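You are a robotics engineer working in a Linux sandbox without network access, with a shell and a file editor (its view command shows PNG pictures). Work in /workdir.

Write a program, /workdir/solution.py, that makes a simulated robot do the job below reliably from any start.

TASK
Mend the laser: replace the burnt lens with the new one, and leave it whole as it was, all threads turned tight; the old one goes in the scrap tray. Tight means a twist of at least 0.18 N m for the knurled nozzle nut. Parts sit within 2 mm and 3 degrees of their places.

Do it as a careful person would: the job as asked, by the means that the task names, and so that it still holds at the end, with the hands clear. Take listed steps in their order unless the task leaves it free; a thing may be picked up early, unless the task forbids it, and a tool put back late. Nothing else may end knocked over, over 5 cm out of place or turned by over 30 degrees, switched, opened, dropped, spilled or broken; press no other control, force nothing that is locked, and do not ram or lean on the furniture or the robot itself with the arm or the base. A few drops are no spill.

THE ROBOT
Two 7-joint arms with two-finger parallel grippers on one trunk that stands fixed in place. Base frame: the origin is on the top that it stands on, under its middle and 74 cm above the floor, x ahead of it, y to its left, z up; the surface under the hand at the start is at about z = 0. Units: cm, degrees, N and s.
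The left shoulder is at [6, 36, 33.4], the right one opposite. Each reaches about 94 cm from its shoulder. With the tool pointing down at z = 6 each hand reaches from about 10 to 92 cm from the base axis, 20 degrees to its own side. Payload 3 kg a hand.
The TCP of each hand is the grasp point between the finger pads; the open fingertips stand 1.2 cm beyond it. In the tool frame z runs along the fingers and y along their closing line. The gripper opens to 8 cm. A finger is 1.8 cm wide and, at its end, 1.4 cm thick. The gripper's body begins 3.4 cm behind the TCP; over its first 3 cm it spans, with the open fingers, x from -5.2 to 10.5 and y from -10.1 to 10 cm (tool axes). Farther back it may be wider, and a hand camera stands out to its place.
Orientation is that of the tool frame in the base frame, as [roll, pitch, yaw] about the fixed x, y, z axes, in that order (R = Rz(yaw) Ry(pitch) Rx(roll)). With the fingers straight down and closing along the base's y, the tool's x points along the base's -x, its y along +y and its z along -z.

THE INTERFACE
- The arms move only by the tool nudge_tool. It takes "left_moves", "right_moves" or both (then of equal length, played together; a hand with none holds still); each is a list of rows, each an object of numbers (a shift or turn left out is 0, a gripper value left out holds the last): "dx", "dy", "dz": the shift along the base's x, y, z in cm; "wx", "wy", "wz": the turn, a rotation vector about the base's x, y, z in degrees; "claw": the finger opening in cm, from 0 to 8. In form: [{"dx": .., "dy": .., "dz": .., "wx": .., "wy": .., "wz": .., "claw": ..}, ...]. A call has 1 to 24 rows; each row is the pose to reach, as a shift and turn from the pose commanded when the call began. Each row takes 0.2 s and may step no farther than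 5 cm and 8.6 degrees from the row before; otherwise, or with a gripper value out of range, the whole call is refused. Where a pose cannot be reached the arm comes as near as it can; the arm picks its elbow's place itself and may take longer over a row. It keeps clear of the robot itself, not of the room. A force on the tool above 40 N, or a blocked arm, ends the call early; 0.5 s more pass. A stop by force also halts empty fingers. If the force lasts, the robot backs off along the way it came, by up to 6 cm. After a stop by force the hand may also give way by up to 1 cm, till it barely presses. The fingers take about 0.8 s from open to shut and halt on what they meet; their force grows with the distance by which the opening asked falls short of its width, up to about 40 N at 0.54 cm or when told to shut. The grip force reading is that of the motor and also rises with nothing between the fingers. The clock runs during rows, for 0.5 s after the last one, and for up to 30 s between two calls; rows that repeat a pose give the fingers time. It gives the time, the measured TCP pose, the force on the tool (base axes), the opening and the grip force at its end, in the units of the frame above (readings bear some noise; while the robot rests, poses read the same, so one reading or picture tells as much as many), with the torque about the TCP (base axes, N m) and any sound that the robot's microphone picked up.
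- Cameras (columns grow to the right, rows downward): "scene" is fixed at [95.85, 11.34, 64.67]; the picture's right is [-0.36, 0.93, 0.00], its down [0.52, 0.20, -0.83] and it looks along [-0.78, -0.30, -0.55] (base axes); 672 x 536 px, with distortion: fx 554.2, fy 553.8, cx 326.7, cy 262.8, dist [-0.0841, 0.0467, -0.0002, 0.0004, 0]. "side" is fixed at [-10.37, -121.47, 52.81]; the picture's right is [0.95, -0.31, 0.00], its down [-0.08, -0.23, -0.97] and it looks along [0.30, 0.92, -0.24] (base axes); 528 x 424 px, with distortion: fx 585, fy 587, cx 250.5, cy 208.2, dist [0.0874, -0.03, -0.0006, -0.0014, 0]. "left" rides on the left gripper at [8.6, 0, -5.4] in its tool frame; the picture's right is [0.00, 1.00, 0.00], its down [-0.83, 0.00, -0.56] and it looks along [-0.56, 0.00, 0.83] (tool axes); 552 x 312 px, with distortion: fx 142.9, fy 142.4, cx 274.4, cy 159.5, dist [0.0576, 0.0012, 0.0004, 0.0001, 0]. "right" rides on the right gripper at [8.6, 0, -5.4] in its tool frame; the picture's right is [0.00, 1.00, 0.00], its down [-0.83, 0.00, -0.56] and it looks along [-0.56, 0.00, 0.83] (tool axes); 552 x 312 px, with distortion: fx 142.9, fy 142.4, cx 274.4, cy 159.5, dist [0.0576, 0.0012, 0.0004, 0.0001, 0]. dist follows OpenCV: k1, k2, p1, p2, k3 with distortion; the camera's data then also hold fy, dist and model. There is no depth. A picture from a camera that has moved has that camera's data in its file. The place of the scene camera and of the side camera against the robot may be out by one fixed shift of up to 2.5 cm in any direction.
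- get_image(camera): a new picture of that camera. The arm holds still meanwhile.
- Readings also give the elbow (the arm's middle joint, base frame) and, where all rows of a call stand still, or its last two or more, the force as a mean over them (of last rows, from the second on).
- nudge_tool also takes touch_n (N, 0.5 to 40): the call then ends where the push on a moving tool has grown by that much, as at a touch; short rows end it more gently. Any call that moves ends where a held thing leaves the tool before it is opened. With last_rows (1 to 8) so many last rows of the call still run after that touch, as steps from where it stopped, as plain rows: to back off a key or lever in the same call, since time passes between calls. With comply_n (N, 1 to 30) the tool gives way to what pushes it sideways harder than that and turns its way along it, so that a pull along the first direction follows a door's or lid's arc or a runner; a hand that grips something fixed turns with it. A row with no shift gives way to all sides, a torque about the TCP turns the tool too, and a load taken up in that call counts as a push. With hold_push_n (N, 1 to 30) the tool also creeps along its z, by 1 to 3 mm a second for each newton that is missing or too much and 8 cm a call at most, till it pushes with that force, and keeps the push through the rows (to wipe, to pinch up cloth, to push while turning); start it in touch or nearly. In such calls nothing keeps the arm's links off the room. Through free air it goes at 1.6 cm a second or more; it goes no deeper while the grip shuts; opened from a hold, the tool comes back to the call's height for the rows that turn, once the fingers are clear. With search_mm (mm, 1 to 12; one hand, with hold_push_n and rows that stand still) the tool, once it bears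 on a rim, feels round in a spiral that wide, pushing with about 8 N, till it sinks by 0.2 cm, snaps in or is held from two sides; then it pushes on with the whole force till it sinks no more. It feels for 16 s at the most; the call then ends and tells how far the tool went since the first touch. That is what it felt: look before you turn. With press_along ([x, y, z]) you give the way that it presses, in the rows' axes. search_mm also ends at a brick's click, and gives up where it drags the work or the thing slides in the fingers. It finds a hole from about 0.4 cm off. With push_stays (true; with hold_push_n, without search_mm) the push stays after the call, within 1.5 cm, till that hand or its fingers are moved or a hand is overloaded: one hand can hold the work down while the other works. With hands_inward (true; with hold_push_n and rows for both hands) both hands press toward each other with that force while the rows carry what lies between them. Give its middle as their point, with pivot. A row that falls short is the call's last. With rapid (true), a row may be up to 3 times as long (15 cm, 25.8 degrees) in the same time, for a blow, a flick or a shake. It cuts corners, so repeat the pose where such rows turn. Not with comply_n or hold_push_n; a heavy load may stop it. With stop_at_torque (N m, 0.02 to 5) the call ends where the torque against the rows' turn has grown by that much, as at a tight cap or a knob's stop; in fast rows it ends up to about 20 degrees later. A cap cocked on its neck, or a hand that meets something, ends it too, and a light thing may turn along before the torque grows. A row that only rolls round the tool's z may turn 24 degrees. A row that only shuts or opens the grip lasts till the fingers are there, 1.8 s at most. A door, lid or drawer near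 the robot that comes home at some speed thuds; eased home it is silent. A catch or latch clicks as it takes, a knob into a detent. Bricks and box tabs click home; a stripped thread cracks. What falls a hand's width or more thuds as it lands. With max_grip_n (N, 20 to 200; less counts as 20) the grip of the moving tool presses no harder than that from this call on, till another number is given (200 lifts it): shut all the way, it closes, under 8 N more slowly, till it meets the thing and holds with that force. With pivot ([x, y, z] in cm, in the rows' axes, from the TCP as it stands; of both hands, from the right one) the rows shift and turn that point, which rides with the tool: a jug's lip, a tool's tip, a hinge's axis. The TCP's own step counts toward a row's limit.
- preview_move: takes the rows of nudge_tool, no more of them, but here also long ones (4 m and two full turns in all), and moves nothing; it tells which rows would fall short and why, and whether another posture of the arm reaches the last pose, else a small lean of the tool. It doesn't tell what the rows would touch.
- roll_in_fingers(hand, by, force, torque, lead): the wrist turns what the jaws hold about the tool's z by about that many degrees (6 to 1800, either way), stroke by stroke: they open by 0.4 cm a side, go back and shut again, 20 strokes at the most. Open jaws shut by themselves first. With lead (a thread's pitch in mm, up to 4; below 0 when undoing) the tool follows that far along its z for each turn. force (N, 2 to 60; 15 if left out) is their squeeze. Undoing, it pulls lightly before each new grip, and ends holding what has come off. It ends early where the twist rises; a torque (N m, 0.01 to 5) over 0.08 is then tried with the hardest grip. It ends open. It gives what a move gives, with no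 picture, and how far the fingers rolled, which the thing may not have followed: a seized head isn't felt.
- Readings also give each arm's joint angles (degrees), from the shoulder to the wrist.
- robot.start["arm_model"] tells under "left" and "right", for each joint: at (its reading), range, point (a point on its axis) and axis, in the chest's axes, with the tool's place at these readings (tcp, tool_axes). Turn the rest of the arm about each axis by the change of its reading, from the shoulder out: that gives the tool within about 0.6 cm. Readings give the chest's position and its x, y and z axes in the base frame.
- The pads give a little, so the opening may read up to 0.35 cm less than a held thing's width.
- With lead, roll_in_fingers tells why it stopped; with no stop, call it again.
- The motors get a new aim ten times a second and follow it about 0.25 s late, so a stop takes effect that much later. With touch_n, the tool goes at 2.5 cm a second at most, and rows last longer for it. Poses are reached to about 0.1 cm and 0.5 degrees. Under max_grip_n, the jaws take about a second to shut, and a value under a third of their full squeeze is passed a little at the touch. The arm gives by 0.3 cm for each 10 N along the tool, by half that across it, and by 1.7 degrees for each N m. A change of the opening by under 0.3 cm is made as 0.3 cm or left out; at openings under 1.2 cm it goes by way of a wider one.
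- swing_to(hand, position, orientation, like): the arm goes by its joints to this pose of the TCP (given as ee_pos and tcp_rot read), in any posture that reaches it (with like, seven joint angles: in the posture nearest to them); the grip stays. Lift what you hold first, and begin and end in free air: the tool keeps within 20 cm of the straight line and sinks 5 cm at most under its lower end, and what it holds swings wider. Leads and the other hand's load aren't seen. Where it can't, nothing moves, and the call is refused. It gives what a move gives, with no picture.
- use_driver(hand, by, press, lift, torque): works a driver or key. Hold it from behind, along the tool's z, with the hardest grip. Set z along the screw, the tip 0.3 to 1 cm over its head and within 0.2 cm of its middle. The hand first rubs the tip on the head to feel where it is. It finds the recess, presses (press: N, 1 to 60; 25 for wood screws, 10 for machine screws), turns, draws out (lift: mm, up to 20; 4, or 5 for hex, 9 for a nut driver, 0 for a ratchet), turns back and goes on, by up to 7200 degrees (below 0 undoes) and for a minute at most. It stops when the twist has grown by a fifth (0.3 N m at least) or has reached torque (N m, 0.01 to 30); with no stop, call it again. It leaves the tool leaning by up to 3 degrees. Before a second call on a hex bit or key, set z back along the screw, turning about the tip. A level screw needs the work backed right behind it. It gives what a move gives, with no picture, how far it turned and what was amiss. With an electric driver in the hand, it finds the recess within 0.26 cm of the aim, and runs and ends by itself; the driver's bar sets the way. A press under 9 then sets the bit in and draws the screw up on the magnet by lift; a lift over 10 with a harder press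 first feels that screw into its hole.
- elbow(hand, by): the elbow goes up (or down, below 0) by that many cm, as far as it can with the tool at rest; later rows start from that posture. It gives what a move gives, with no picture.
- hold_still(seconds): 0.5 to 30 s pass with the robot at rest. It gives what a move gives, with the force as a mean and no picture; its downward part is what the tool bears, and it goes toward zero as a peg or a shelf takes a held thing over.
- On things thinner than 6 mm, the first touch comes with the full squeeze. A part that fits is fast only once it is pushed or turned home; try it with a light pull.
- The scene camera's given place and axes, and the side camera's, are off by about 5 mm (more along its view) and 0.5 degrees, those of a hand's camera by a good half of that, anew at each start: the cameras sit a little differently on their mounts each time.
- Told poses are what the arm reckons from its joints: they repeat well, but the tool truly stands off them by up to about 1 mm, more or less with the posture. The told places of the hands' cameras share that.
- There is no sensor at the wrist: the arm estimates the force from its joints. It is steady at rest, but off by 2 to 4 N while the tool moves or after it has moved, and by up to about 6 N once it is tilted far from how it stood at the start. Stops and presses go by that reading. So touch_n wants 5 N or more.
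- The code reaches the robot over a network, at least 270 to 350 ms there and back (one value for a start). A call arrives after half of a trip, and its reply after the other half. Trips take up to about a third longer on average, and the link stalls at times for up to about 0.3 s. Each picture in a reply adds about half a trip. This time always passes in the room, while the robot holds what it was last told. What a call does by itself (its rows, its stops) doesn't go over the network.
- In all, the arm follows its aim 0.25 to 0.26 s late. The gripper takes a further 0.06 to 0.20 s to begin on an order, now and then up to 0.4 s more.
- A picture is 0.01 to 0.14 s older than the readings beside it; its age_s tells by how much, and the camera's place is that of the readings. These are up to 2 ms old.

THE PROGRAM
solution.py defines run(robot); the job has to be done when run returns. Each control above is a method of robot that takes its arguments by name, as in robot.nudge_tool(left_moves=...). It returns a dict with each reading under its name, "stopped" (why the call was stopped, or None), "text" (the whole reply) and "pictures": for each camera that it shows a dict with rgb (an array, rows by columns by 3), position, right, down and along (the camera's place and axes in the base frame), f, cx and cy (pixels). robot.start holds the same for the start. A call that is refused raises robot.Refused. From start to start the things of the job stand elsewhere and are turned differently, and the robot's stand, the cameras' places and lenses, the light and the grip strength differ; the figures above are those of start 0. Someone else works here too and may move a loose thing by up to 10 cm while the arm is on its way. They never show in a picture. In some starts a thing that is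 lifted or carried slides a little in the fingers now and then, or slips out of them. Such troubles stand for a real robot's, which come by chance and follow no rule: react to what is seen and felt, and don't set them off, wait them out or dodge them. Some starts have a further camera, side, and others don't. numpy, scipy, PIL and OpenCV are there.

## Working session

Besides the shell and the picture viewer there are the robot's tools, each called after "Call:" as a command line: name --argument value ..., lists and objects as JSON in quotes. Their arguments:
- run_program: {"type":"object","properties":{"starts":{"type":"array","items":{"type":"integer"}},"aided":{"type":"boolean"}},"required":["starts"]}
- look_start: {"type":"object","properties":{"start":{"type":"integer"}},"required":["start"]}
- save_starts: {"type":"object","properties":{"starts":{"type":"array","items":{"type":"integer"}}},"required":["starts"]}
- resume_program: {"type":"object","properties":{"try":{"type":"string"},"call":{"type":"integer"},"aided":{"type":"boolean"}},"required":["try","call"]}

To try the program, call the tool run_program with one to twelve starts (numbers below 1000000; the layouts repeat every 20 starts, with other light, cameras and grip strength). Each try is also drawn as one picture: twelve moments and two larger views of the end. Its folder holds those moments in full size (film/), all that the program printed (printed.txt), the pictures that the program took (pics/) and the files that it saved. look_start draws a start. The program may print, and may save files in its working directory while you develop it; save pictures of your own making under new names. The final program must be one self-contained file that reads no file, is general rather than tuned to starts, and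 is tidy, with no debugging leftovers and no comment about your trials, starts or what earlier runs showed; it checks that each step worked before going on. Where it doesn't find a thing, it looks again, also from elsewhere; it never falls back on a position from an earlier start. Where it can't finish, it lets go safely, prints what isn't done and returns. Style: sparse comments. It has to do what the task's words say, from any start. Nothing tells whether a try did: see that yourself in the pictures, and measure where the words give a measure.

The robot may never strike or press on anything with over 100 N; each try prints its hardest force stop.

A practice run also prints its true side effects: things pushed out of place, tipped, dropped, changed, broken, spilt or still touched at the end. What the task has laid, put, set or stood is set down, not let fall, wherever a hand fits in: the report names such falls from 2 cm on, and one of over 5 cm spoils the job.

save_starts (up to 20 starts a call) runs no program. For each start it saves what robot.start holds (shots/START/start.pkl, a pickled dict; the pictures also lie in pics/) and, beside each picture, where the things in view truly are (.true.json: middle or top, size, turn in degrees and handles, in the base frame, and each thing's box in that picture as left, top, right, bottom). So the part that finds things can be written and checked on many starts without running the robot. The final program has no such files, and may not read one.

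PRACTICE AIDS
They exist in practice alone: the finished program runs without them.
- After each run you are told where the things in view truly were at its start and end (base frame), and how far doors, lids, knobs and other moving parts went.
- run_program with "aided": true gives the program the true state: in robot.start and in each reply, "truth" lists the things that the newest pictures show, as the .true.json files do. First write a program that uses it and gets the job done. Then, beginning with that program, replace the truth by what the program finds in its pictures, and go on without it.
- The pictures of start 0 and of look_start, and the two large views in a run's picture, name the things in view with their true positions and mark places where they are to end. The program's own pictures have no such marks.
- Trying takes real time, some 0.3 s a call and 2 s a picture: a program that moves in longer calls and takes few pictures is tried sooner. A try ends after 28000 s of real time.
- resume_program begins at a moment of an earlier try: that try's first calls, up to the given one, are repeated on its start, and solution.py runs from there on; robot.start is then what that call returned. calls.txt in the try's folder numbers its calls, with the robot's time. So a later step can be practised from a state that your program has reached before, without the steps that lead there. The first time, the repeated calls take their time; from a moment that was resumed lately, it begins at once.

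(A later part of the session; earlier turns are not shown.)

View /workdir/v/sc0.png

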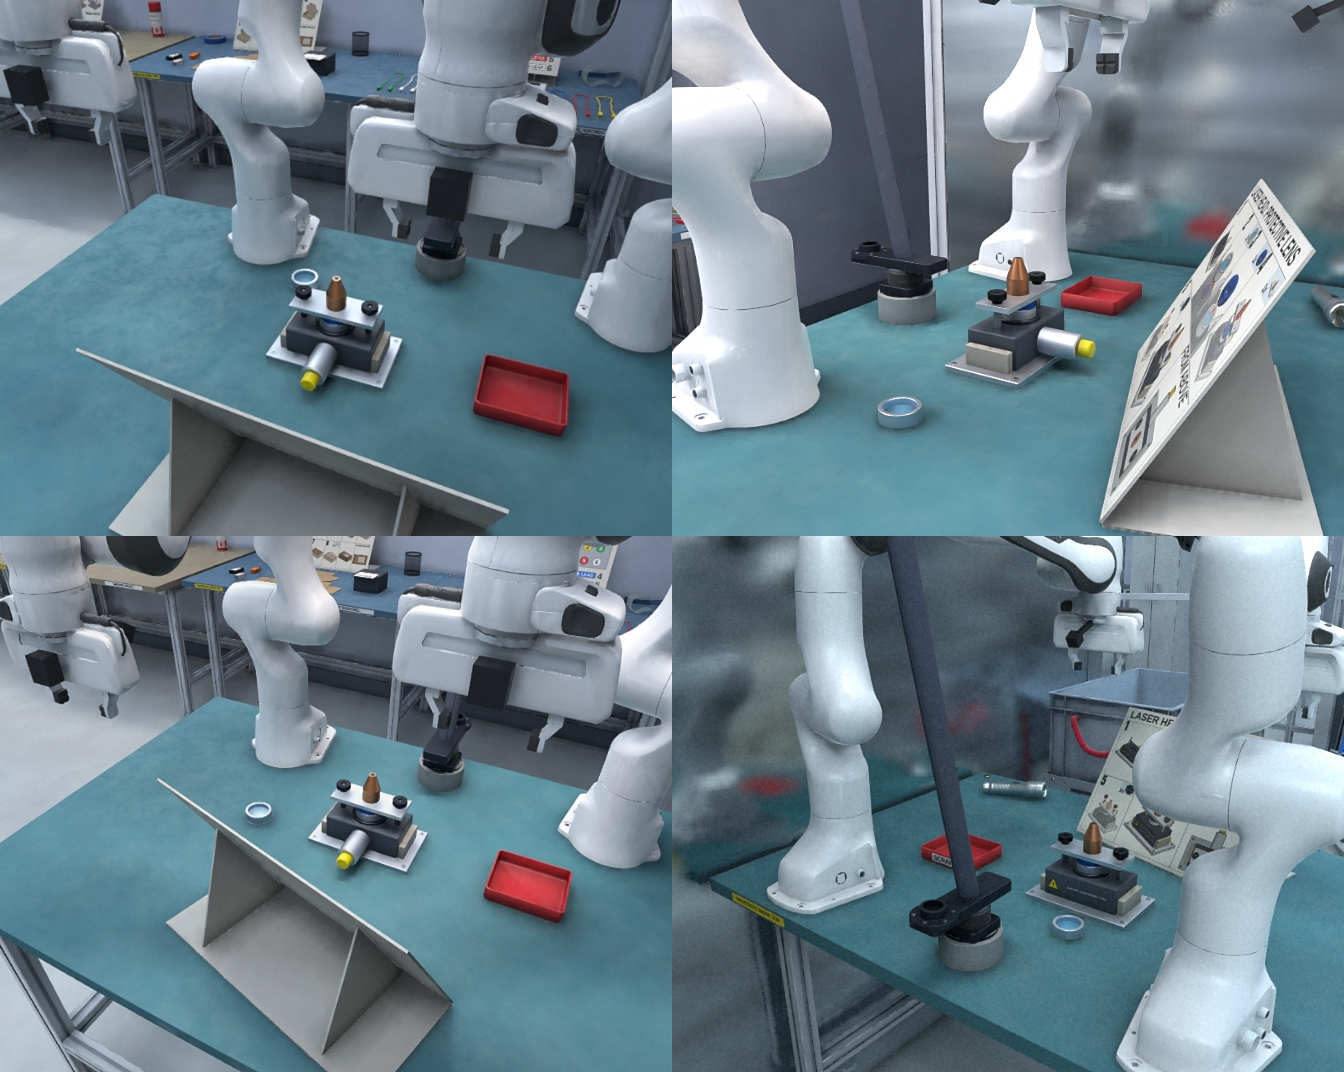

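View /workdir/v/sc4.png

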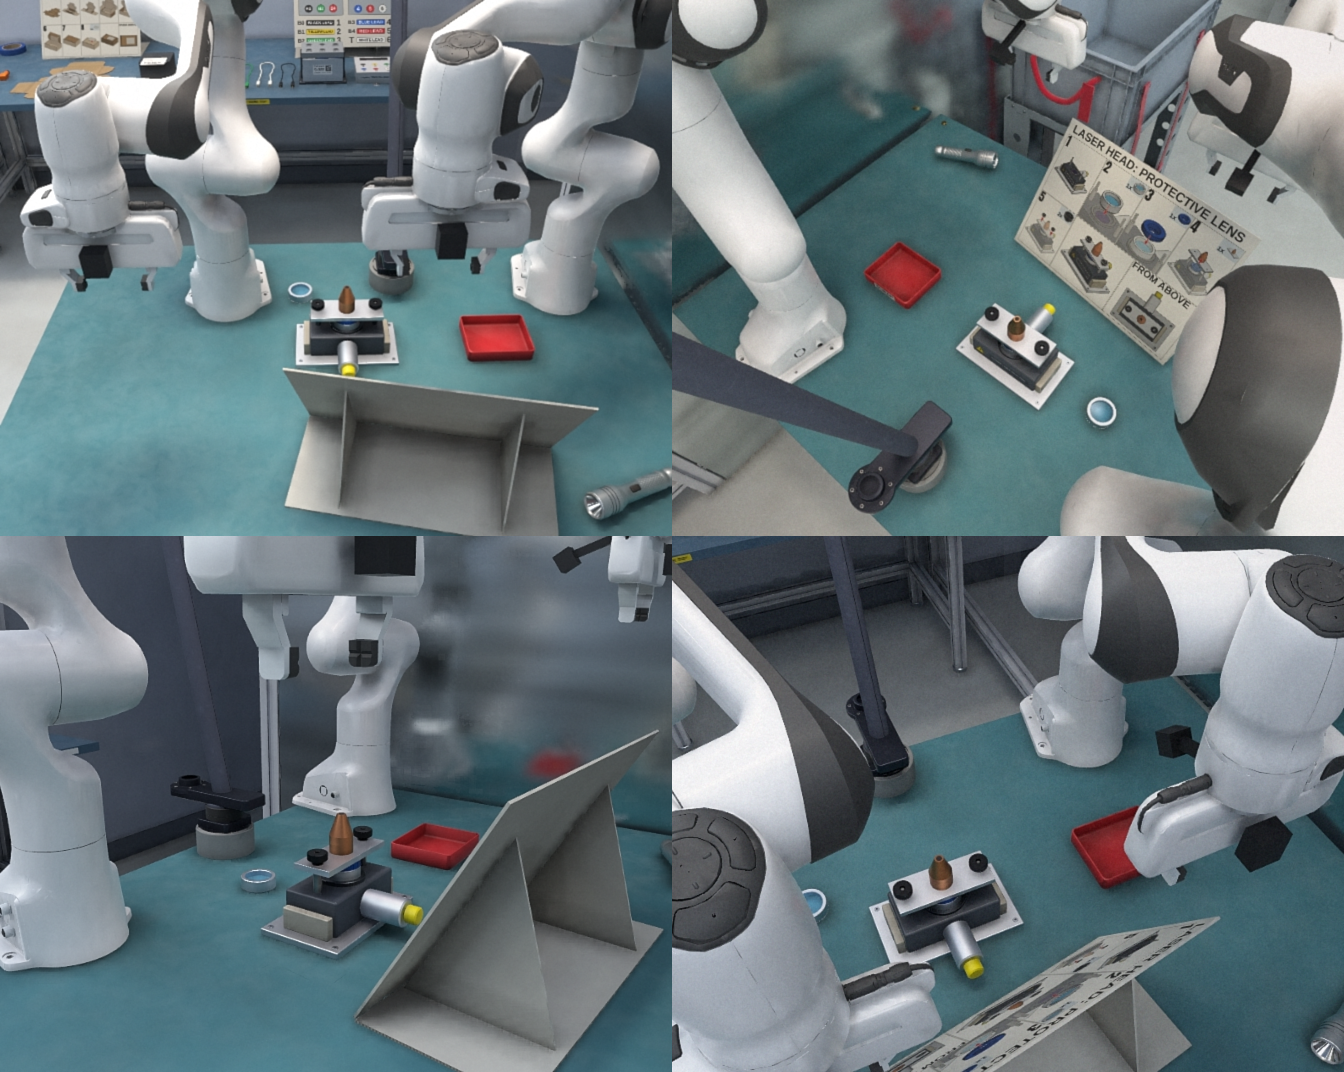

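View /workdir/v/sc8.png

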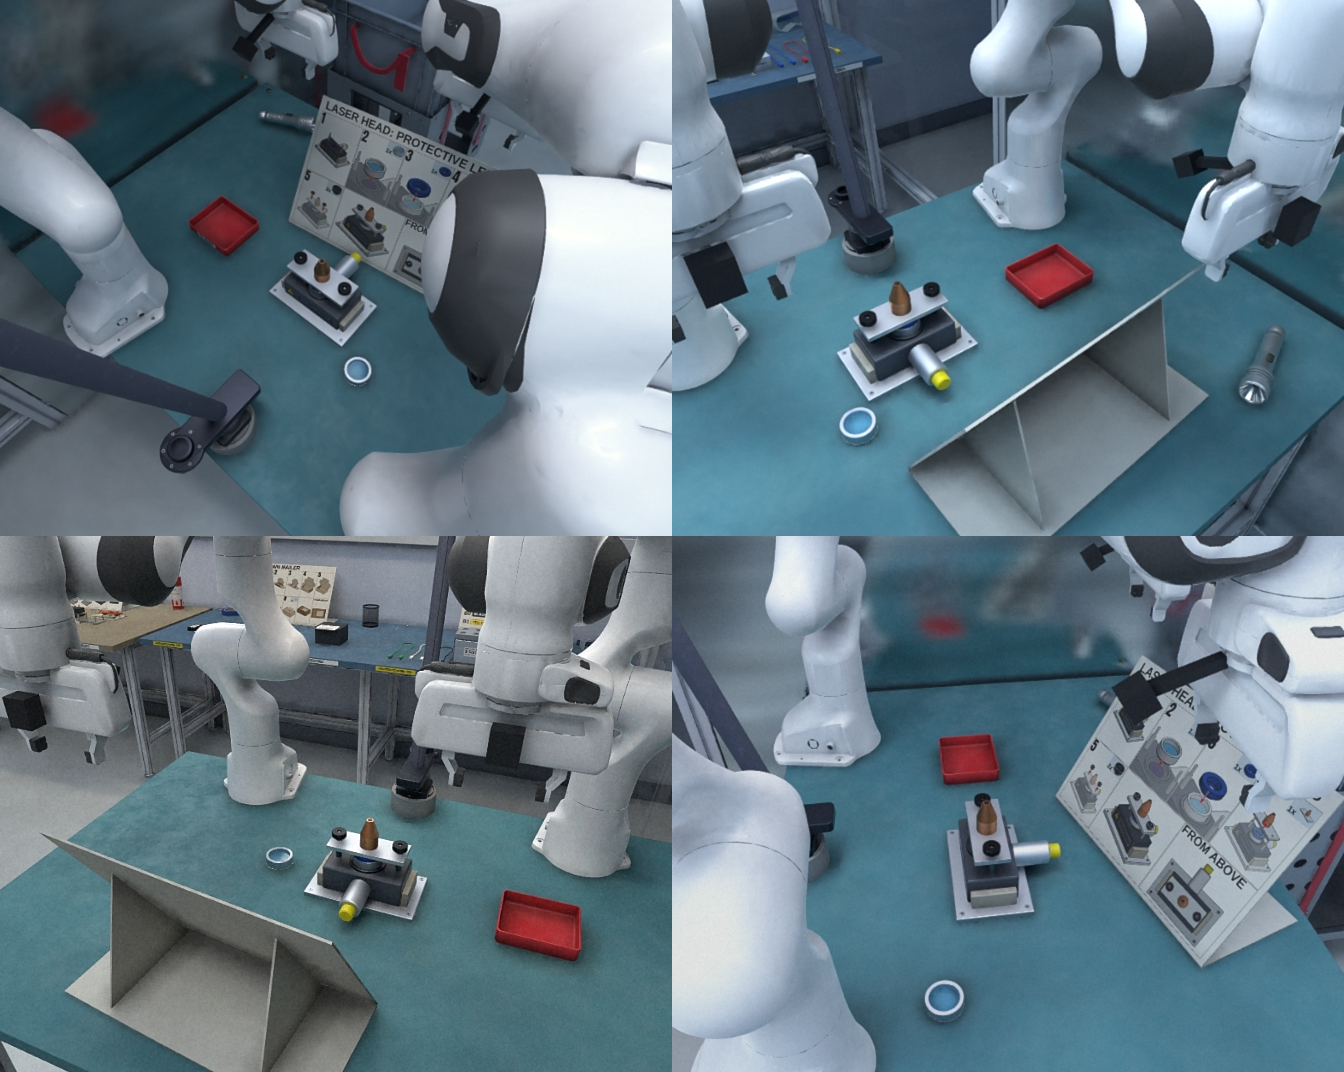

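View /workdir/v/sc12.png

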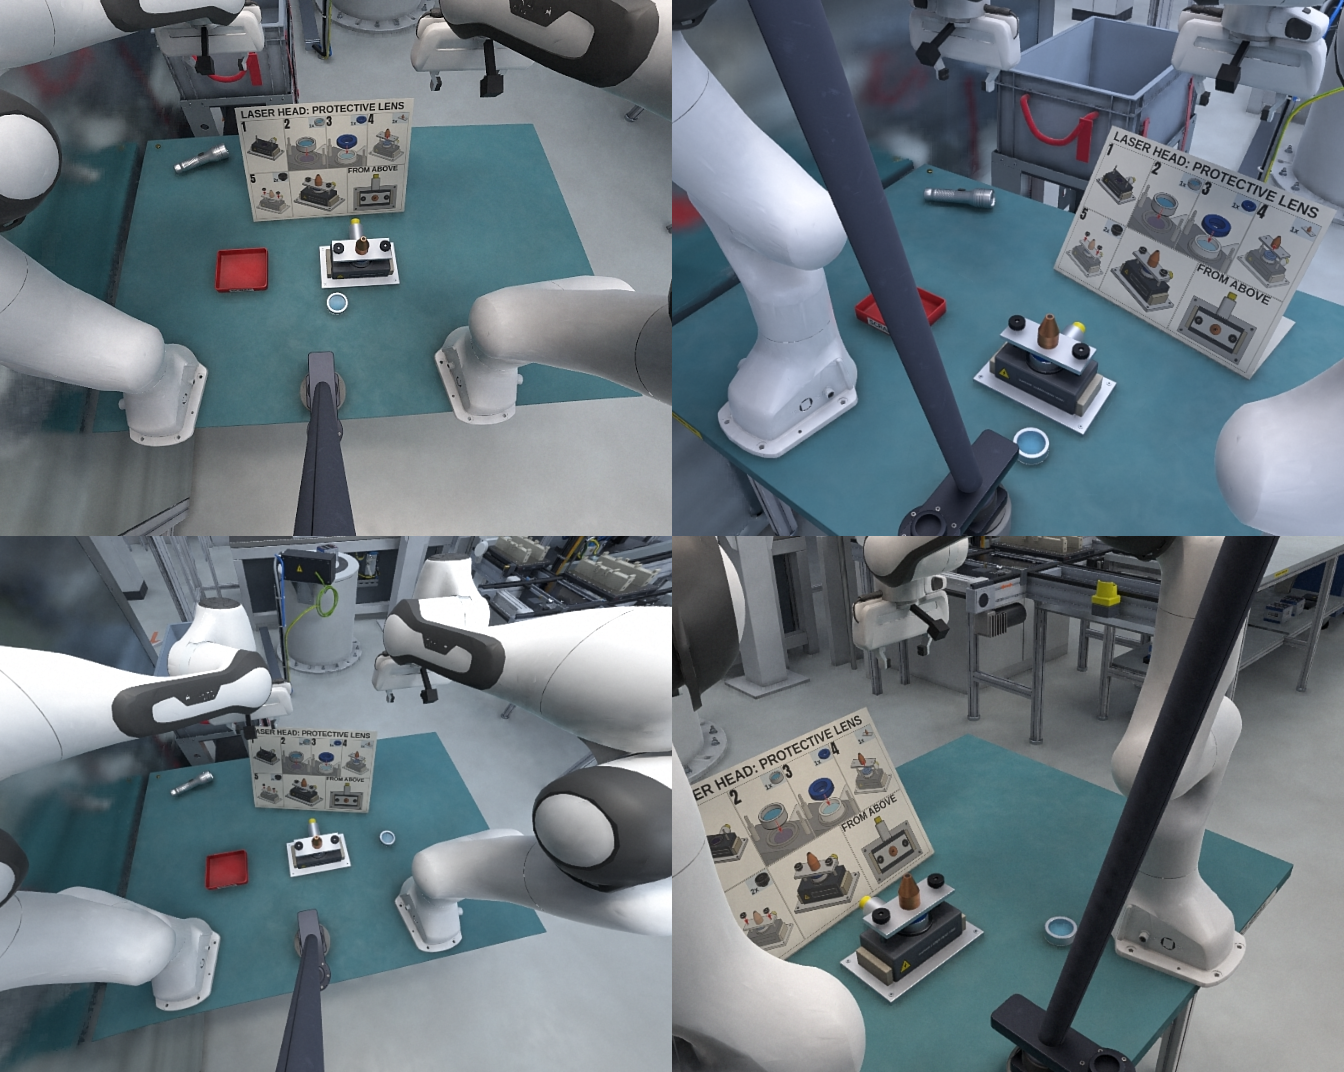

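```bash
cd /workdir; python3 -c "
import pickle,cv2,numpy as np
def P(s,c='scene'): return pickle.load(open(f'shots/{s}/start.pkl','rb'))['pictures'][c]['rgb']
a=cv2.resize(P(13)[110:390,370:672],None,fx=4,fy=4,interpolation=cv2.INTER_CUBIC)
cv2.imwrite('v/leaf.png',a[:,:,::-1])
a=cv2.resize(P(1)[240:440,190:440],None,fx=4,fy=4,interpolation=cv2.INTER_CUBIC)
cv2.imwrite('v/head.png',a[:,:,::-1])
"
```

```text
(no output)
```

View /workdir/v/leaf.png

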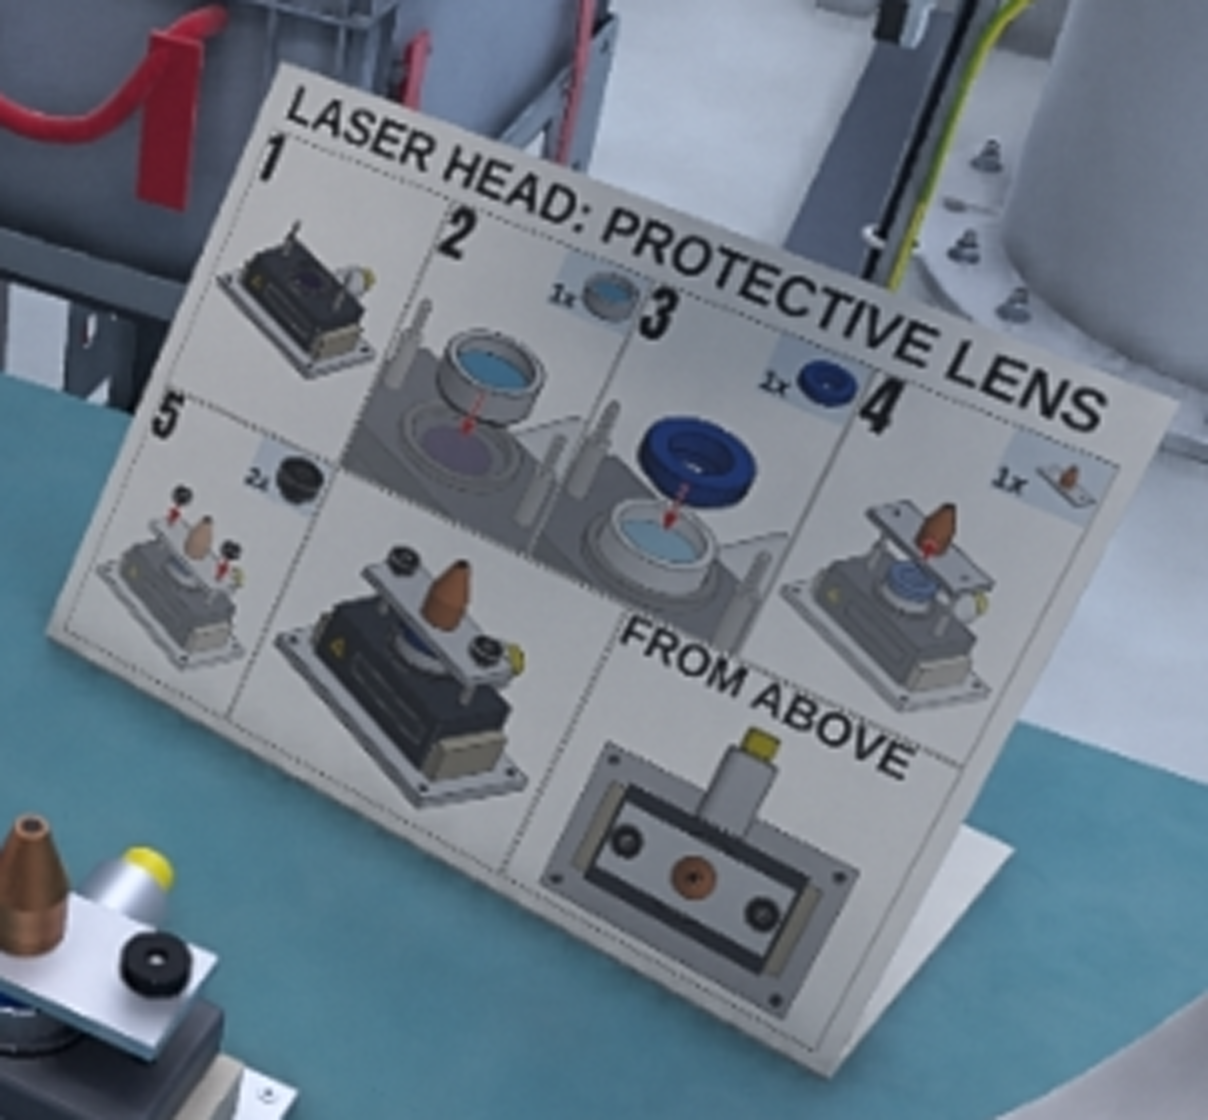

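View /workdir/v/head.png

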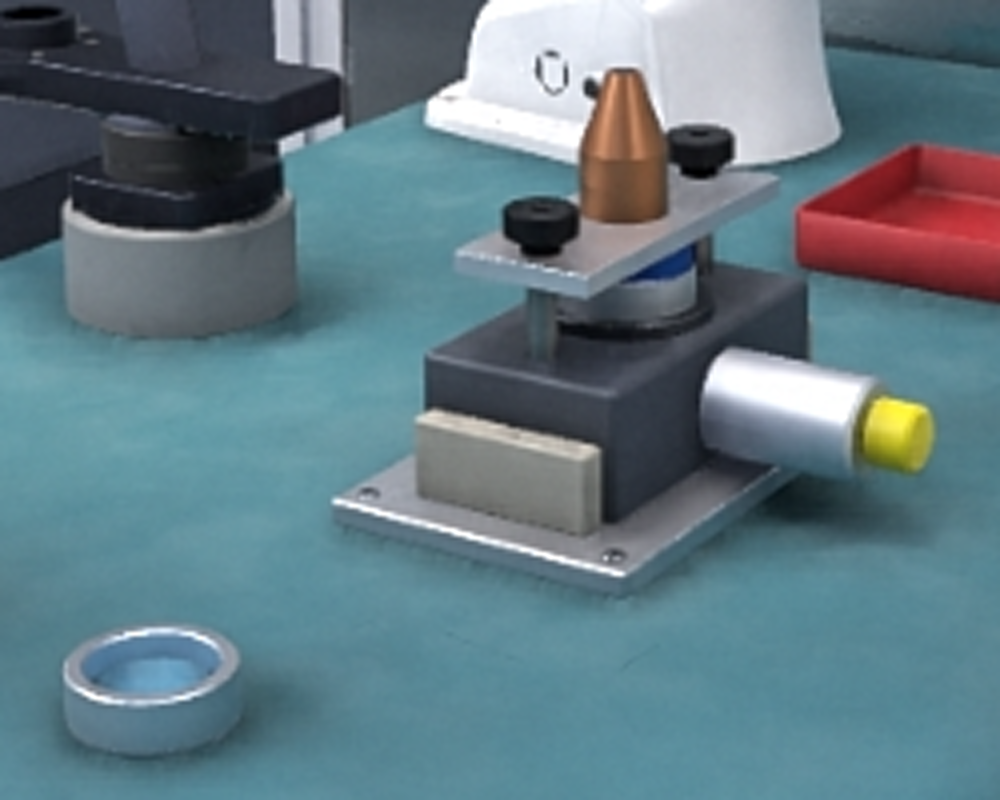

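```bash
cd /workdir; cat > lib0.py <<'E'
import numpy as np, cv2, pickle, time
from scipy.spatial.transform import Rotation as Rot
np.set_printoptions(precision=3, suppress=True, linewidth=150)

def down(yaw, tilt=0):
    return Rot.from_euler('z', yaw, degrees=True) * Rot.from_euler('y', tilt, degrees=True) * Rot.from_euler('xyz', [180, 0, 180], degrees=True)

class Arm:
    def __init__(s, robot, side):
        s.r, s.side = robot, side
        s.last = robot.start
        s.n = 0
    @property
    def p(s): return np.array(s.last[s.side + '_ee_pos'], float)
    @property
    def R(s): return Rot.from_euler('xyz', s.last[s.side + '_tcp_rot'], degrees=True)
    def show(s, tag=''):
        d = s.last; k = s.side
        print(tag, 't', d['clock'], 'p', d[k+'_ee_pos'], 'r', d[k+'_tcp_rot'], 'F', d[k+'_contact_force'], 'T', d[k+'_wrist_torque'], 'w', d[k+'_grip_width'], 'g', d[k+'_gripper_force'], 'q', d[k+'_joint angles'], 'stop', d['stopped'])
    def extra(s):
        print('   TEXT:', [l for l in s.last['text'].split('\n') if not l.startswith(('left_', 'right_', 'chest', 'clock'))])
    def rows(s, rows, **kw):
        s.last = s.r.nudge_tool(**{s.side + '_moves': rows}, **kw)
        return s.last
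    def mk(s, d, w, n, claw=None):
        out = []
        for i in range(1, n + 1):
            f = i / n
            row = dict(zip(['dx','dy','dz','wx','wy','wz'], [float(x) for x in np.r_[d * f, w * f]]))
            if claw is not None: row['claw'] = claw
            out.append(row)
        return out
    def go(s, p, R=None, claw=None, step=4., **kw):
        while True:
            d = np.array(p, float) - s.p
            w = (R * s.R.inv()).as_rotvec(degrees=True) if R is not None else np.zeros(3)
            n = max(1, int(np.ceil(max(np.linalg.norm(d) / step, np.linalg.norm(w) / 8))))
            rows = s.mk(d, w, n, claw)
            s.rows(rows[:24], **kw)
            if n <= 24 or s.last['stopped']: return s.last
    def by(s, d=(0,0,0), w=(0,0,0), claw=None, step=4., **kw):
        d = np.array(d, float); w = np.array(w, float)
        n = max(1, int(np.ceil(max(np.linalg.norm(d) / step, np.linalg.norm(w) / 8))))
        return s.rows(s.mk(d, w, n, claw), **kw)
    def grip(s, c, **kw):
        return s.rows([{'claw': c}], **kw)
    def pic(s, name, cam=None):
        cam = cam or s.side
        d = s.r.get_image(camera=cam)
        pickle.dump(d, open(name + '.pkl', 'wb'))
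        return d
def truth(d, name):
    return [t for t in d['truth'] if t['name'] == name]
E
cat > e1.py <<'E'
def run(robot):
    print(robot.start.keys(), robot.start['truth'])
    a = Arm(robot, 'right')
    H = np.array(truth(robot.start, 'gas nozzle')[0]['centre'])
    a.go([H[0], H[1], 35], down(0)); a.show('above'); a.extra(); print(a.last.keys(), list(a.last.get('pictures', {})))
    d = a.pic('a0'); print(d.keys(), d['text'])
    a.go([H[0], H[1], 24], down(0)); a.show('above')
    a.pic('a1')
    a.go([H[0], H[1], 18], down(0)); a.show('above')
    a.pic('a2')
    a.go([H[0], H[1]-5.5, 18], down(0)); a.show('above')
    a.go([H[0], H[1]-5.5, 18], down(90)); a.show('above')
    a.pic('a3')
    a.go([H[0], H[1]-5.5, 14], down(90)); a.show('above')
    a.pic('a4')
    a.go([H[0], H[1]-5.5, 18], down(90)); a.show('above')
    a.go([H[0], H[1]-5.5, 18], down(-60)); a.show('above')
    a.go([H[0], H[1]-5.5, 18], down(-90)); a.show('above')
    a.pic('a5')
    print(robot.preview_move(right_moves=[{'dy': 40}])['text'])
E
cat lib0.py e1.py > solution.py
```

```text
(no output)
```

Call:
run_program --starts '[0]' --aided true

```text
start 0: the program ran to its end; ended at 23 s after 16 calls; force stops 0; side effects: none; picture: runs/002_start0/film.png
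truly, at the start (base frame, cm): lens middle [15.6, -23.1, 1.0], turned -178.0 degrees; pressure ring middle [31.0, -11.0, 8.1], turned -90.0 degrees; gas nozzle middle [31.0, -11.0, 12.0], turned -90.0 degrees; knurled nozzle nut middle [31.0, -5.5, 10.6], turned -90.0 degrees; knurled nozzle nut middle [31.0, -16.5, 10.6], turned -90.0 degrees; burnt lens middle [31.0, -11.0, 6.9], turned -90.0 degrees; scrap tray top [31.0, 19.0, 0.4], turned -90.0 degrees; leaflet middle [62.3, -4.1, 13.3], turned -93.0 degrees; scrap tray middle [31.0, 19.0, 1.4], turned -90.0 degrees
truly, at the end (base frame, cm): lens middle [15.6, -23.1, 1.0], turned -178.0 degrees; pressure ring middle [31.0, -11.0, 8.1], turned -90.0 degrees; gas nozzle middle [31.0, -11.0, 12.0], turned -90.0 degrees; knurled nozzle nut middle [31.0, -5.5, 10.6], turned -90.0 degrees; knurled nozzle nut middle [31.0, -16.5, 10.6], turned -90.0 degrees; burnt lens middle [31.0, -11.0, 6.9], turned -90.0 degrees; scrap tray top [31.0, 19.0, 0.4], turned -90.0 degrees; leaflet middle [62.3, -4.1, 13.3], turned -93.0 degrees; scrap tray middle [31.0, 19.0, 1.4], turned -90.0 degrees
ze': [42.0, 19.3, 26.5], 'yaw': -93.0, 'tilt': 0, 'foot_top_z': [0.0, 26.5]}, {'name': 'scrap tray', 'centre': [31.0, 19.0, 1.4], 'size': [13.0, 11.0, 2.8], 'yaw': -90.0, 'tilt': 0, 'foot_top_z': [0.0, 2.8]}]
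above t 2.7 p [31.02, -11.02, 35.01] r [-179.9, 0.1, -180.0] F [-0.3, -0.1, 1.8] T [-0.1, 0.01, 0.16] w 8.0 g 0.0 q [15.4, -40.1, 26.1, 149.4, 17.6, 68.7, 29.3] stop None
   TEXT: ["right joints allow a turn about the tool's z of: [120.0, -310.0]"]
dict_keys(['stopped', 'text', 'clock', 'left_ee_pos', 'left_tcp_rot', 'left_contact_force', 'left_wrist_torque', 'left_grip_width', 'left_gripper_force', 'left_joint angles', 'left_elbow', 'right_ee_pos', 'right_tcp_rot', 'right_contact_force', 'right_wrist_torque', 'right_grip_width', 'right_gripper_force', 'right_joint angles', 'right_elbow', "right joints allow a turn about the tool's z of", 'chest position', 'chest axes', 'truth', 'pictures']) []
dict_keys(['stopped', 'text', 'taken', 'truth', 'pictures']) taken
above t 4.8 p [30.92, -11.01, 23.98] r [-179.9, 0.0, -179.9] F [-0.6, -0.3, 1.1] T [0.01, 0.06, 0.06] w 8.0 g 0.1 q [15.7, -30.7, 31.5, 159.9, 20.7, 48.9, 29.5] stop None
above t 6.7 p [31.0, -10.91, 18.06] r [-179.9, 0.0, -179.9] F [0.2, 0.4, 0.8] T [-0.06, 0.16, 0.09] w 8.0 g 0.0 q [14.0, -20.7, 35.2, 163.0, 20.2, 35.9, 30.7] stop None
above t 8.6 p [31.01, -16.54, 17.93] r [179.4, -0.2, 179.7] F [0.3, 0.1, 0.2] T [-0.12, 0.22, 0.06] w 8.0 g 0.1 q [14.6, -27.1, 28.5, 169.5, 22.5, 36.6, 22.4] stop None
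above t 12.0 p [31.02, -16.51, 18.04] r [-179.9, 0.2, -89.6] F [0.5, 0.0, 0.3] T [-0.1, 0.18, 0.08] w 8.0 g 0.0 q [30.1, -25.2, 9.7, 170.1, 7.4, 34.9, -57.5] stop None
above t 13.9 p [31.03, -16.41, 14.02] r [-179.9, 0.1, -90.3] F [-0.4, -1.4, 2.0] T [0.02, 0.03, -0.01] w 8.0 g 0.0 q [29.4, -16.1, 10.6, 170.9, 7.1, 24.9, -56.4] stop None
above t 15.6 p [31.0, -16.62, 17.92] r [-179.8, -0.3, -89.9] F [1.2, 0.4, 0.6] T [-0.13, 0.16, 0.05] w 8.0 g 0.0 q [28.5, -25.2, 11.6, 170.1, 8.0, 34.9, -57.6] stop None
above t 20.3 p [30.97, -16.47, 18.03] r [179.8, 0.4, 119.7] F [0.5, -0.8, 0.4] T [0.01, 0.09, -0.06] w 8.0 g 0.1 q [3.5, -31.0, 42.6, 168.6, 32.3, 39.7, 76.2] stop None
above t 21.9 p [31.04, -16.45, 18.02] r [-179.9, 0.0, 89.9] F [0.5, 0.4, 1.0] T [-0.06, 0.1, 0.01] w 8.0 g 0.1 q [-1.4, -32.8, 47.8, 167.8, 37.1, 41.9, 102.2] stop None
right hand would fall short: row 1 (row 1: the arm would meet the robot's body; short by 6.6 cm and 0.0 degrees; another posture of the arm reaches the last pose)
```

```bash
cd /workdir; ls -R runs/002_start0 | head -50; cat runs/002_start0/calls.txt; cat > mont.py <<'E'
import sys,cv2,numpy as np
out=sys.argv[1]; sc=float(sys.argv[2]); cols=int(sys.argv[3]); fs=sys.argv[4:]
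crop=None
if fs[0].startswith('crop='):
    crop=[int(v) for v in fs[0][5:].split(',')]; fs=fs[1:]
ims=[]
for f in fs:
    i=cv2.imread(f)
    if crop: i=i[crop[1]:crop[3],crop[0]:crop[2]]
    i=cv2.resize(i,None,fx=sc,fy=sc,interpolation=cv2.INTER_CUBIC)
    lab=f.split('/')[1][:12]+' '+f.split('/')[-1][:-4] if f.startswith('runs') else f.split('/')[-1][:-4]
    cv2.putText(i,lab,(3,12),0,0.42,(0,255,255),1)
    ims.append(i)
h=max(i.shape[0] for i in ims); w=max(i.shape[1] for i in ims)
ims=[np.pad(i,((0,h-i.shape[0]),(0,w-i.shape[1]),(0,0))) for i in ims]
while len(ims)%cols: ims.append(ims[0]*0)
cv2.imwrite(out,np.vstack([np.hstack(ims[k:k+cols]) for k in range(0,len(ims),cols)]))
E
python3 mont.py v/m.png 2.5 2 crop=140,0,420,260 runs/002_start0/pics/00[1-9]*right.png
```

```text
runs/002_start0:
a0.pkl
a1.pkl
a2.pkl
a3.pkl
a4.pkl
a5.pkl
calls.txt
film
film.png
pics
printed.txt
solution.py

runs/002_start0/film:
00_0s.png
01_0s.png
02_5s.png
03_5s.png
04_5s.png
05_12s.png
06_12s.png
07_20s.png
08_20s.png
09_20s.png
10_23s.png
11_23s.png

runs/002_start0/pics:
000_left.json
000_left.png
000_right.json
000_right.png
000_scene.json
000_scene.png
000_side.json
000_side.png
002_right.json
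002_right.png
004_right.json
004_right.png
007_right.json
007_right.png
011_right.json
011_right.png
013_right.json
013_right.png
018_right.json
018_right.png
1 2.7 s nudge_tool
2 3.1 s get_image
3 4.8 s nudge_tool
4 5.2 s get_image
5 6.7 s nudge_tool
6 7.1 s get_image
7 8.6 s nudge_tool
8 12.0 s nudge_tool
9 12.4 s get_image
10 13.9 s nudge_tool
11 14.3 s get_image
12 15.6 s nudge_tool
13 20.3 s nudge_tool
14 21.9 s nudge_tool
15 22.4 s get_image
16 23.0 s preview_move
```

View /workdir/v/m.png

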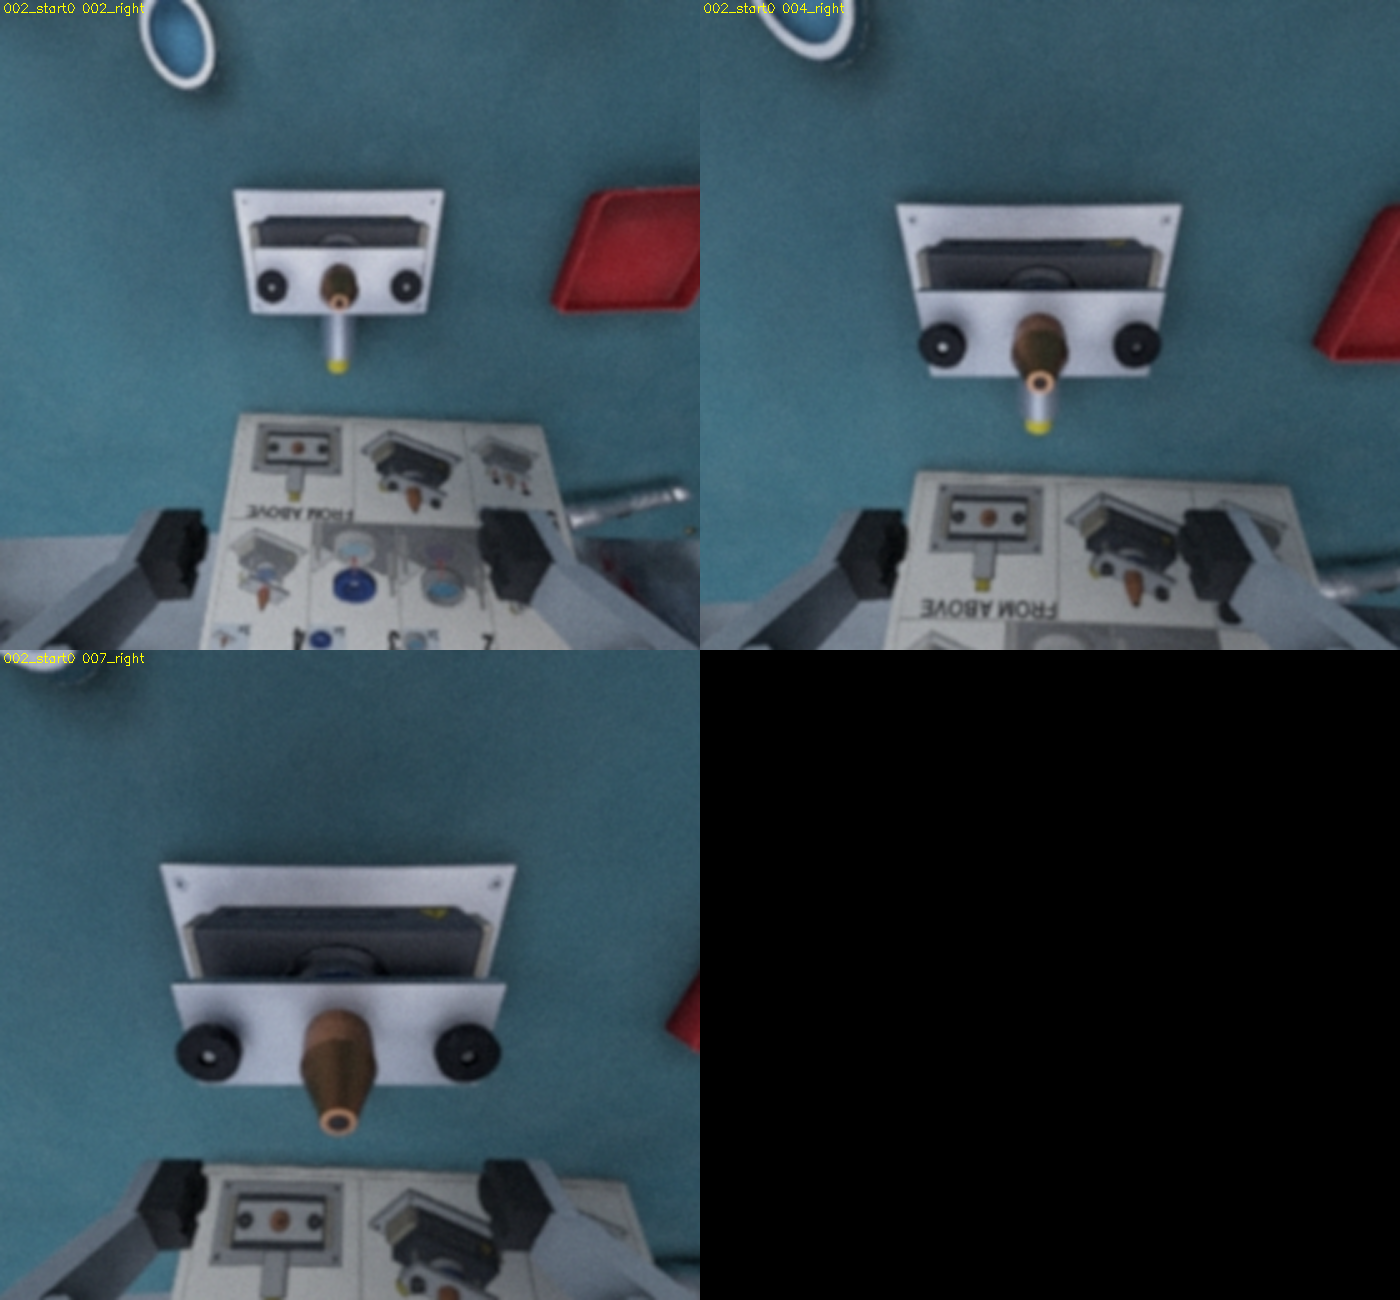

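```bash
cd /workdir; cat > e2.py <<'E'
def run(robot):
    b = Arm(robot, 'right'); a = Arm(robot, 'left')
    H = np.array(truth(robot.start, 'gas nozzle')[0]['centre'])
    b.go([38, -50, 42], down(0)); b.show('park'); a.last = b.last
    a.go([H[0], H[1], 36], down(0)); a.show('above'); a.extra()
    N = np.array([H[0], H[1] - 5.5, 0])
    a.go(N + [0,0,20], down(-90), claw=3.6); a.show('above'); a.extra()
    a.go(N + [0,0,13.5], down(-90)); a.show('above')
    a.go(N + [0,0,11.8], down(-90), step=1, touch_n=6); a.show('at nut')
    a.pic('n0'); a.pic('s0', 'scene')
    a.grip(0, max_grip_n=20); a.show('grip')
    a.pic('n1')
    for k in range(3):
        a.last = robot.roll_in_fingers(hand='left', by=-180, force=30, lead=-1.0); a.show('roll'); a.extra()
        d = a.pic('r%d' % k); print(truth(d, 'knurled nozzle nut'))
    a.pic('s1', 'scene')
E
cat lib0.py e2.py > solution.py
```

```text
(no output)
```

Call:
run_program --starts '[1]' --aided true

```text
start 1: the program ran to its end; ended at 86 s after 16 calls; force stops 0; side effects: none; picture: runs/003_start1/film.png
truly, at the start (base frame, cm): lens middle [24.2, -30.3, 1.0], turned 108.0 degrees; pressure ring middle [26.0, -6.0, 8.1], turned -90.0 degrees; gas nozzle middle [26.0, -6.0, 12.0], turned -90.0 degrees; knurled nozzle nut middle [26.0, -0.5, 10.6], turned -90.0 degrees; knurled nozzle nut middle [26.0, -11.5, 10.6], turned -90.0 degrees; burnt lens middle [26.0, -6.0, 6.9], turned -90.0 degrees; leaflet middle [56.1, -13.8, 13.3], turned -74.0 degrees
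truly, at the end (base frame, cm): lens middle [24.2, -30.3, 1.0], turned 108.0 degrees; pressure ring middle [26.0, -6.0, 8.1], turned -90.0 degrees; gas nozzle middle [26.0, -6.0, 12.0], turned -90.0 degrees; knurled nozzle nut middle [26.0, -0.5, 10.6], turned -90.0 degrees; knurled nozzle nut middle [26.0, -11.5, 10.7], turned 90.0 degrees; burnt lens middle [26.0, -6.0, 6.9], turned -90.0 degrees; leaflet middle [56.1, -13.8, 13.3], turned -74.0 degrees; scrap tray middle [26.0, 24.0, 1.4], turned -90.0 degrees
ve t 5.3 p [25.91, -5.98, 36.0] r [179.9, 0.1, -179.9] F [1.7, -0.8, 1.4] T [0.14, 0.2, 0.01] w 8.0 g 0.0 q [34.7, -17.6, 27.7, 131.2, 8.7, 64.7, 57.7] stop None
   TEXT: ["left joints allow a turn about the tool's z of: [270.0, -90.0]"]
above t 8.7 p [26.12, -11.52, 20.02] r [-179.6, -0.2, 89.6] F [2.3, -0.4, 0.7] T [0.02, 0.39, 0.04] w 3.55 g 0.1 q [39.5, 6.3, 27.5, 132.9, -3.9, 41.9, -20.6] stop None
   TEXT: ["left joints allow a turn about the tool's z of: [190.0, -140.0]"]
above t 9.9 p [25.89, -11.58, 13.52] r [179.6, 0.1, 90.3] F [0.6, -0.3, 0.5] T [0.03, 0.06, 0.05] w 3.55 g 0.1 q [41.4, 14.6, 25.1, 134.4, -12.2, 32.6, -13.7] stop None
at nut t 11.5 p [26.01, -11.45, 11.76] r [180.0, 0.0, 89.9] F [1.3, -1.2, -0.2] T [0.13, 0.15, -0.02] w 3.55 g 0.0 q [41.7, 17.1, 24.2, 134.3, -13.6, 30.7, -13.3] stop None
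grip t 14.3 p [25.96, -11.43, 11.73] r [-179.9, 0.0, 89.9] F [-1.3, -1.9, -1.4] T [0.05, 0.11, 0.01] w 2.52 g 18.5 q [41.7, 17.1, 24.3, 134.3, -13.5, 30.7, -13.4] stop None
roll t 37.6 p [25.97, -11.41, 11.84] r [-179.9, -0.3, 90.0] F [2.5, -1.1, -1.0] T [0.02, 0.18, 0.07] w 3.9 g 0.1 q [39.9, 17.3, 26.0, 134.1, -14.5, 31.4, -12.6] stop None
   TEXT: ['fingers rolled: -180.0', 'strokes: 3']
[{'name': 'knurled nozzle nut', 'centre': [26.0, -0.5, 10.6], 'size': [2.6, 2.6, 1.6], 'yaw': -90.0, 'tilt': 0, 'foot_top_z': [9.8, 11.4]}, {'name': 'knurled nozzle nut', 'centre': [26.0, -11.5, 10.6], 'size': [2.6, 2.6, 1.6], 'yaw': 90.0, 'tilt': 0, 'foot_top_z': [9.8, 11.4]}]
roll t 61.4 p [25.98, -11.45, 11.88] r [-179.6, -0.2, 90.1] F [0.5, -1.1, -0.9] T [0.12, 0.11, -0.03] w 3.9 g 0.0 q [38.3, 17.5, 27.5, 134.0, -14.8, 31.6, -12.4] stop None
   TEXT: ['fingers rolled: -180.0', 'strokes: 3']
[{'name': 'knurled nozzle nut', 'centre': [26.0, -0.5, 10.6], 'size': [2.6, 2.6, 1.6], 'yaw': -90.0, 'tilt': 0, 'foot_top_z': [9.8, 11.4]}, {'name': 'knurled nozzle nut', 'centre': [26.0, -11.5, 10.7], 'size': [2.6, 2.6, 1.6], 'yaw': -90.0, 'tilt': 0, 'foot_top_z': [9.9, 11.5]}]
roll t 84.6 p [25.99, -11.44, 11.91] r [-179.4, -0.1, 90.5] F [1.7, 0.3, 0.6] T [0.02, 0.19, -0.04] w 3.9 g 0.1 q [37.3, 17.6, 28.5, 134.0, -15.1, 31.6, -11.8] stop None
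   TEXT: ['fingers rolled: -180.0', 'strokes: 3']
[{'name': 'knurled nozzle nut', 'centre': [26.0, -0.5, 10.6], 'size': [2.6, 2.6, 1.6], 'yaw': -90.0, 'tilt': 0, 'foot_top_z': [9.8, 11.4]}, {'name': 'knurled nozzle nut', 'centre': [26.0, -11.5, 10.7], 'size': [2.6, 2.6, 1.6], 'yaw': 90.0, 'tilt': 0, 'foot_top_z': [9.9, 11.5]}]
```

```bash
cd /workdir; cat runs/003_start1/calls.txt; ls runs/003_start1/pics; python3 - <<'E'
import cv2,numpy as np,glob
f=sorted(glob.glob('runs/003_start1/pics/0*scene.png'))[1]
a=cv2.resize(cv2.imread(f)[130:400,150:450],None,fx=3,fy=3,interpolation=cv2.INTER_CUBIC)
f=sorted(glob.glob('runs/003_start1/pics/0*left.png'))[1]
b=cv2.resize(cv2.imread(f)[42:312,170:380],None,fx=3,fy=3,interpolation=cv2.INTER_CUBIC)
cv2.imwrite('v/m.png',np.hstack([a,b]))
E
cat > e3.py <<'E'
def run(robot):
    a = Arm(robot, 'left')
    for k in range(6):
        a.last = robot.roll_in_fingers(hand='left', by=-360, force=30, lead=-1.0); a.show('roll'); a.extra()
        d = a.pic('r%d' % k); print([(t['centre'], t['yaw'], t['tilt']) for t in truth(d, 'knurled nozzle nut')])
        if a.last['left_grip_width'] < 3: break
E
cat lib0.py e3.py > solution.py
```

```text
1 2.1 s nudge_tool
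2 5.3 s nudge_tool
3 8.7 s nudge_tool
4 9.9 s nudge_tool
5 11.5 s nudge_tool
6 11.9 s get_image
7 12.4 s get_image
8 14.3 s nudge_tool
9 14.7 s get_image
10 37.6 s roll_in_fingers
11 37.9 s get_image
12 61.4 s roll_in_fingers
13 61.8 s get_image
14 84.6 s roll_in_fingers
15 84.9 s get_image
16 85.4 s get_image
000_left.json
000_left.png
000_right.json
000_right.png
000_scene.json
000_scene.png
000_side.json
000_side.png
008_left.json
008_left.png
009_scene.json
009_scene.png
011_left.json
011_left.png
014_left.json
014_left.png
017_left.json
017_left.png
020_left.json
020_left.png
021_scene.json
021_scene.png
```

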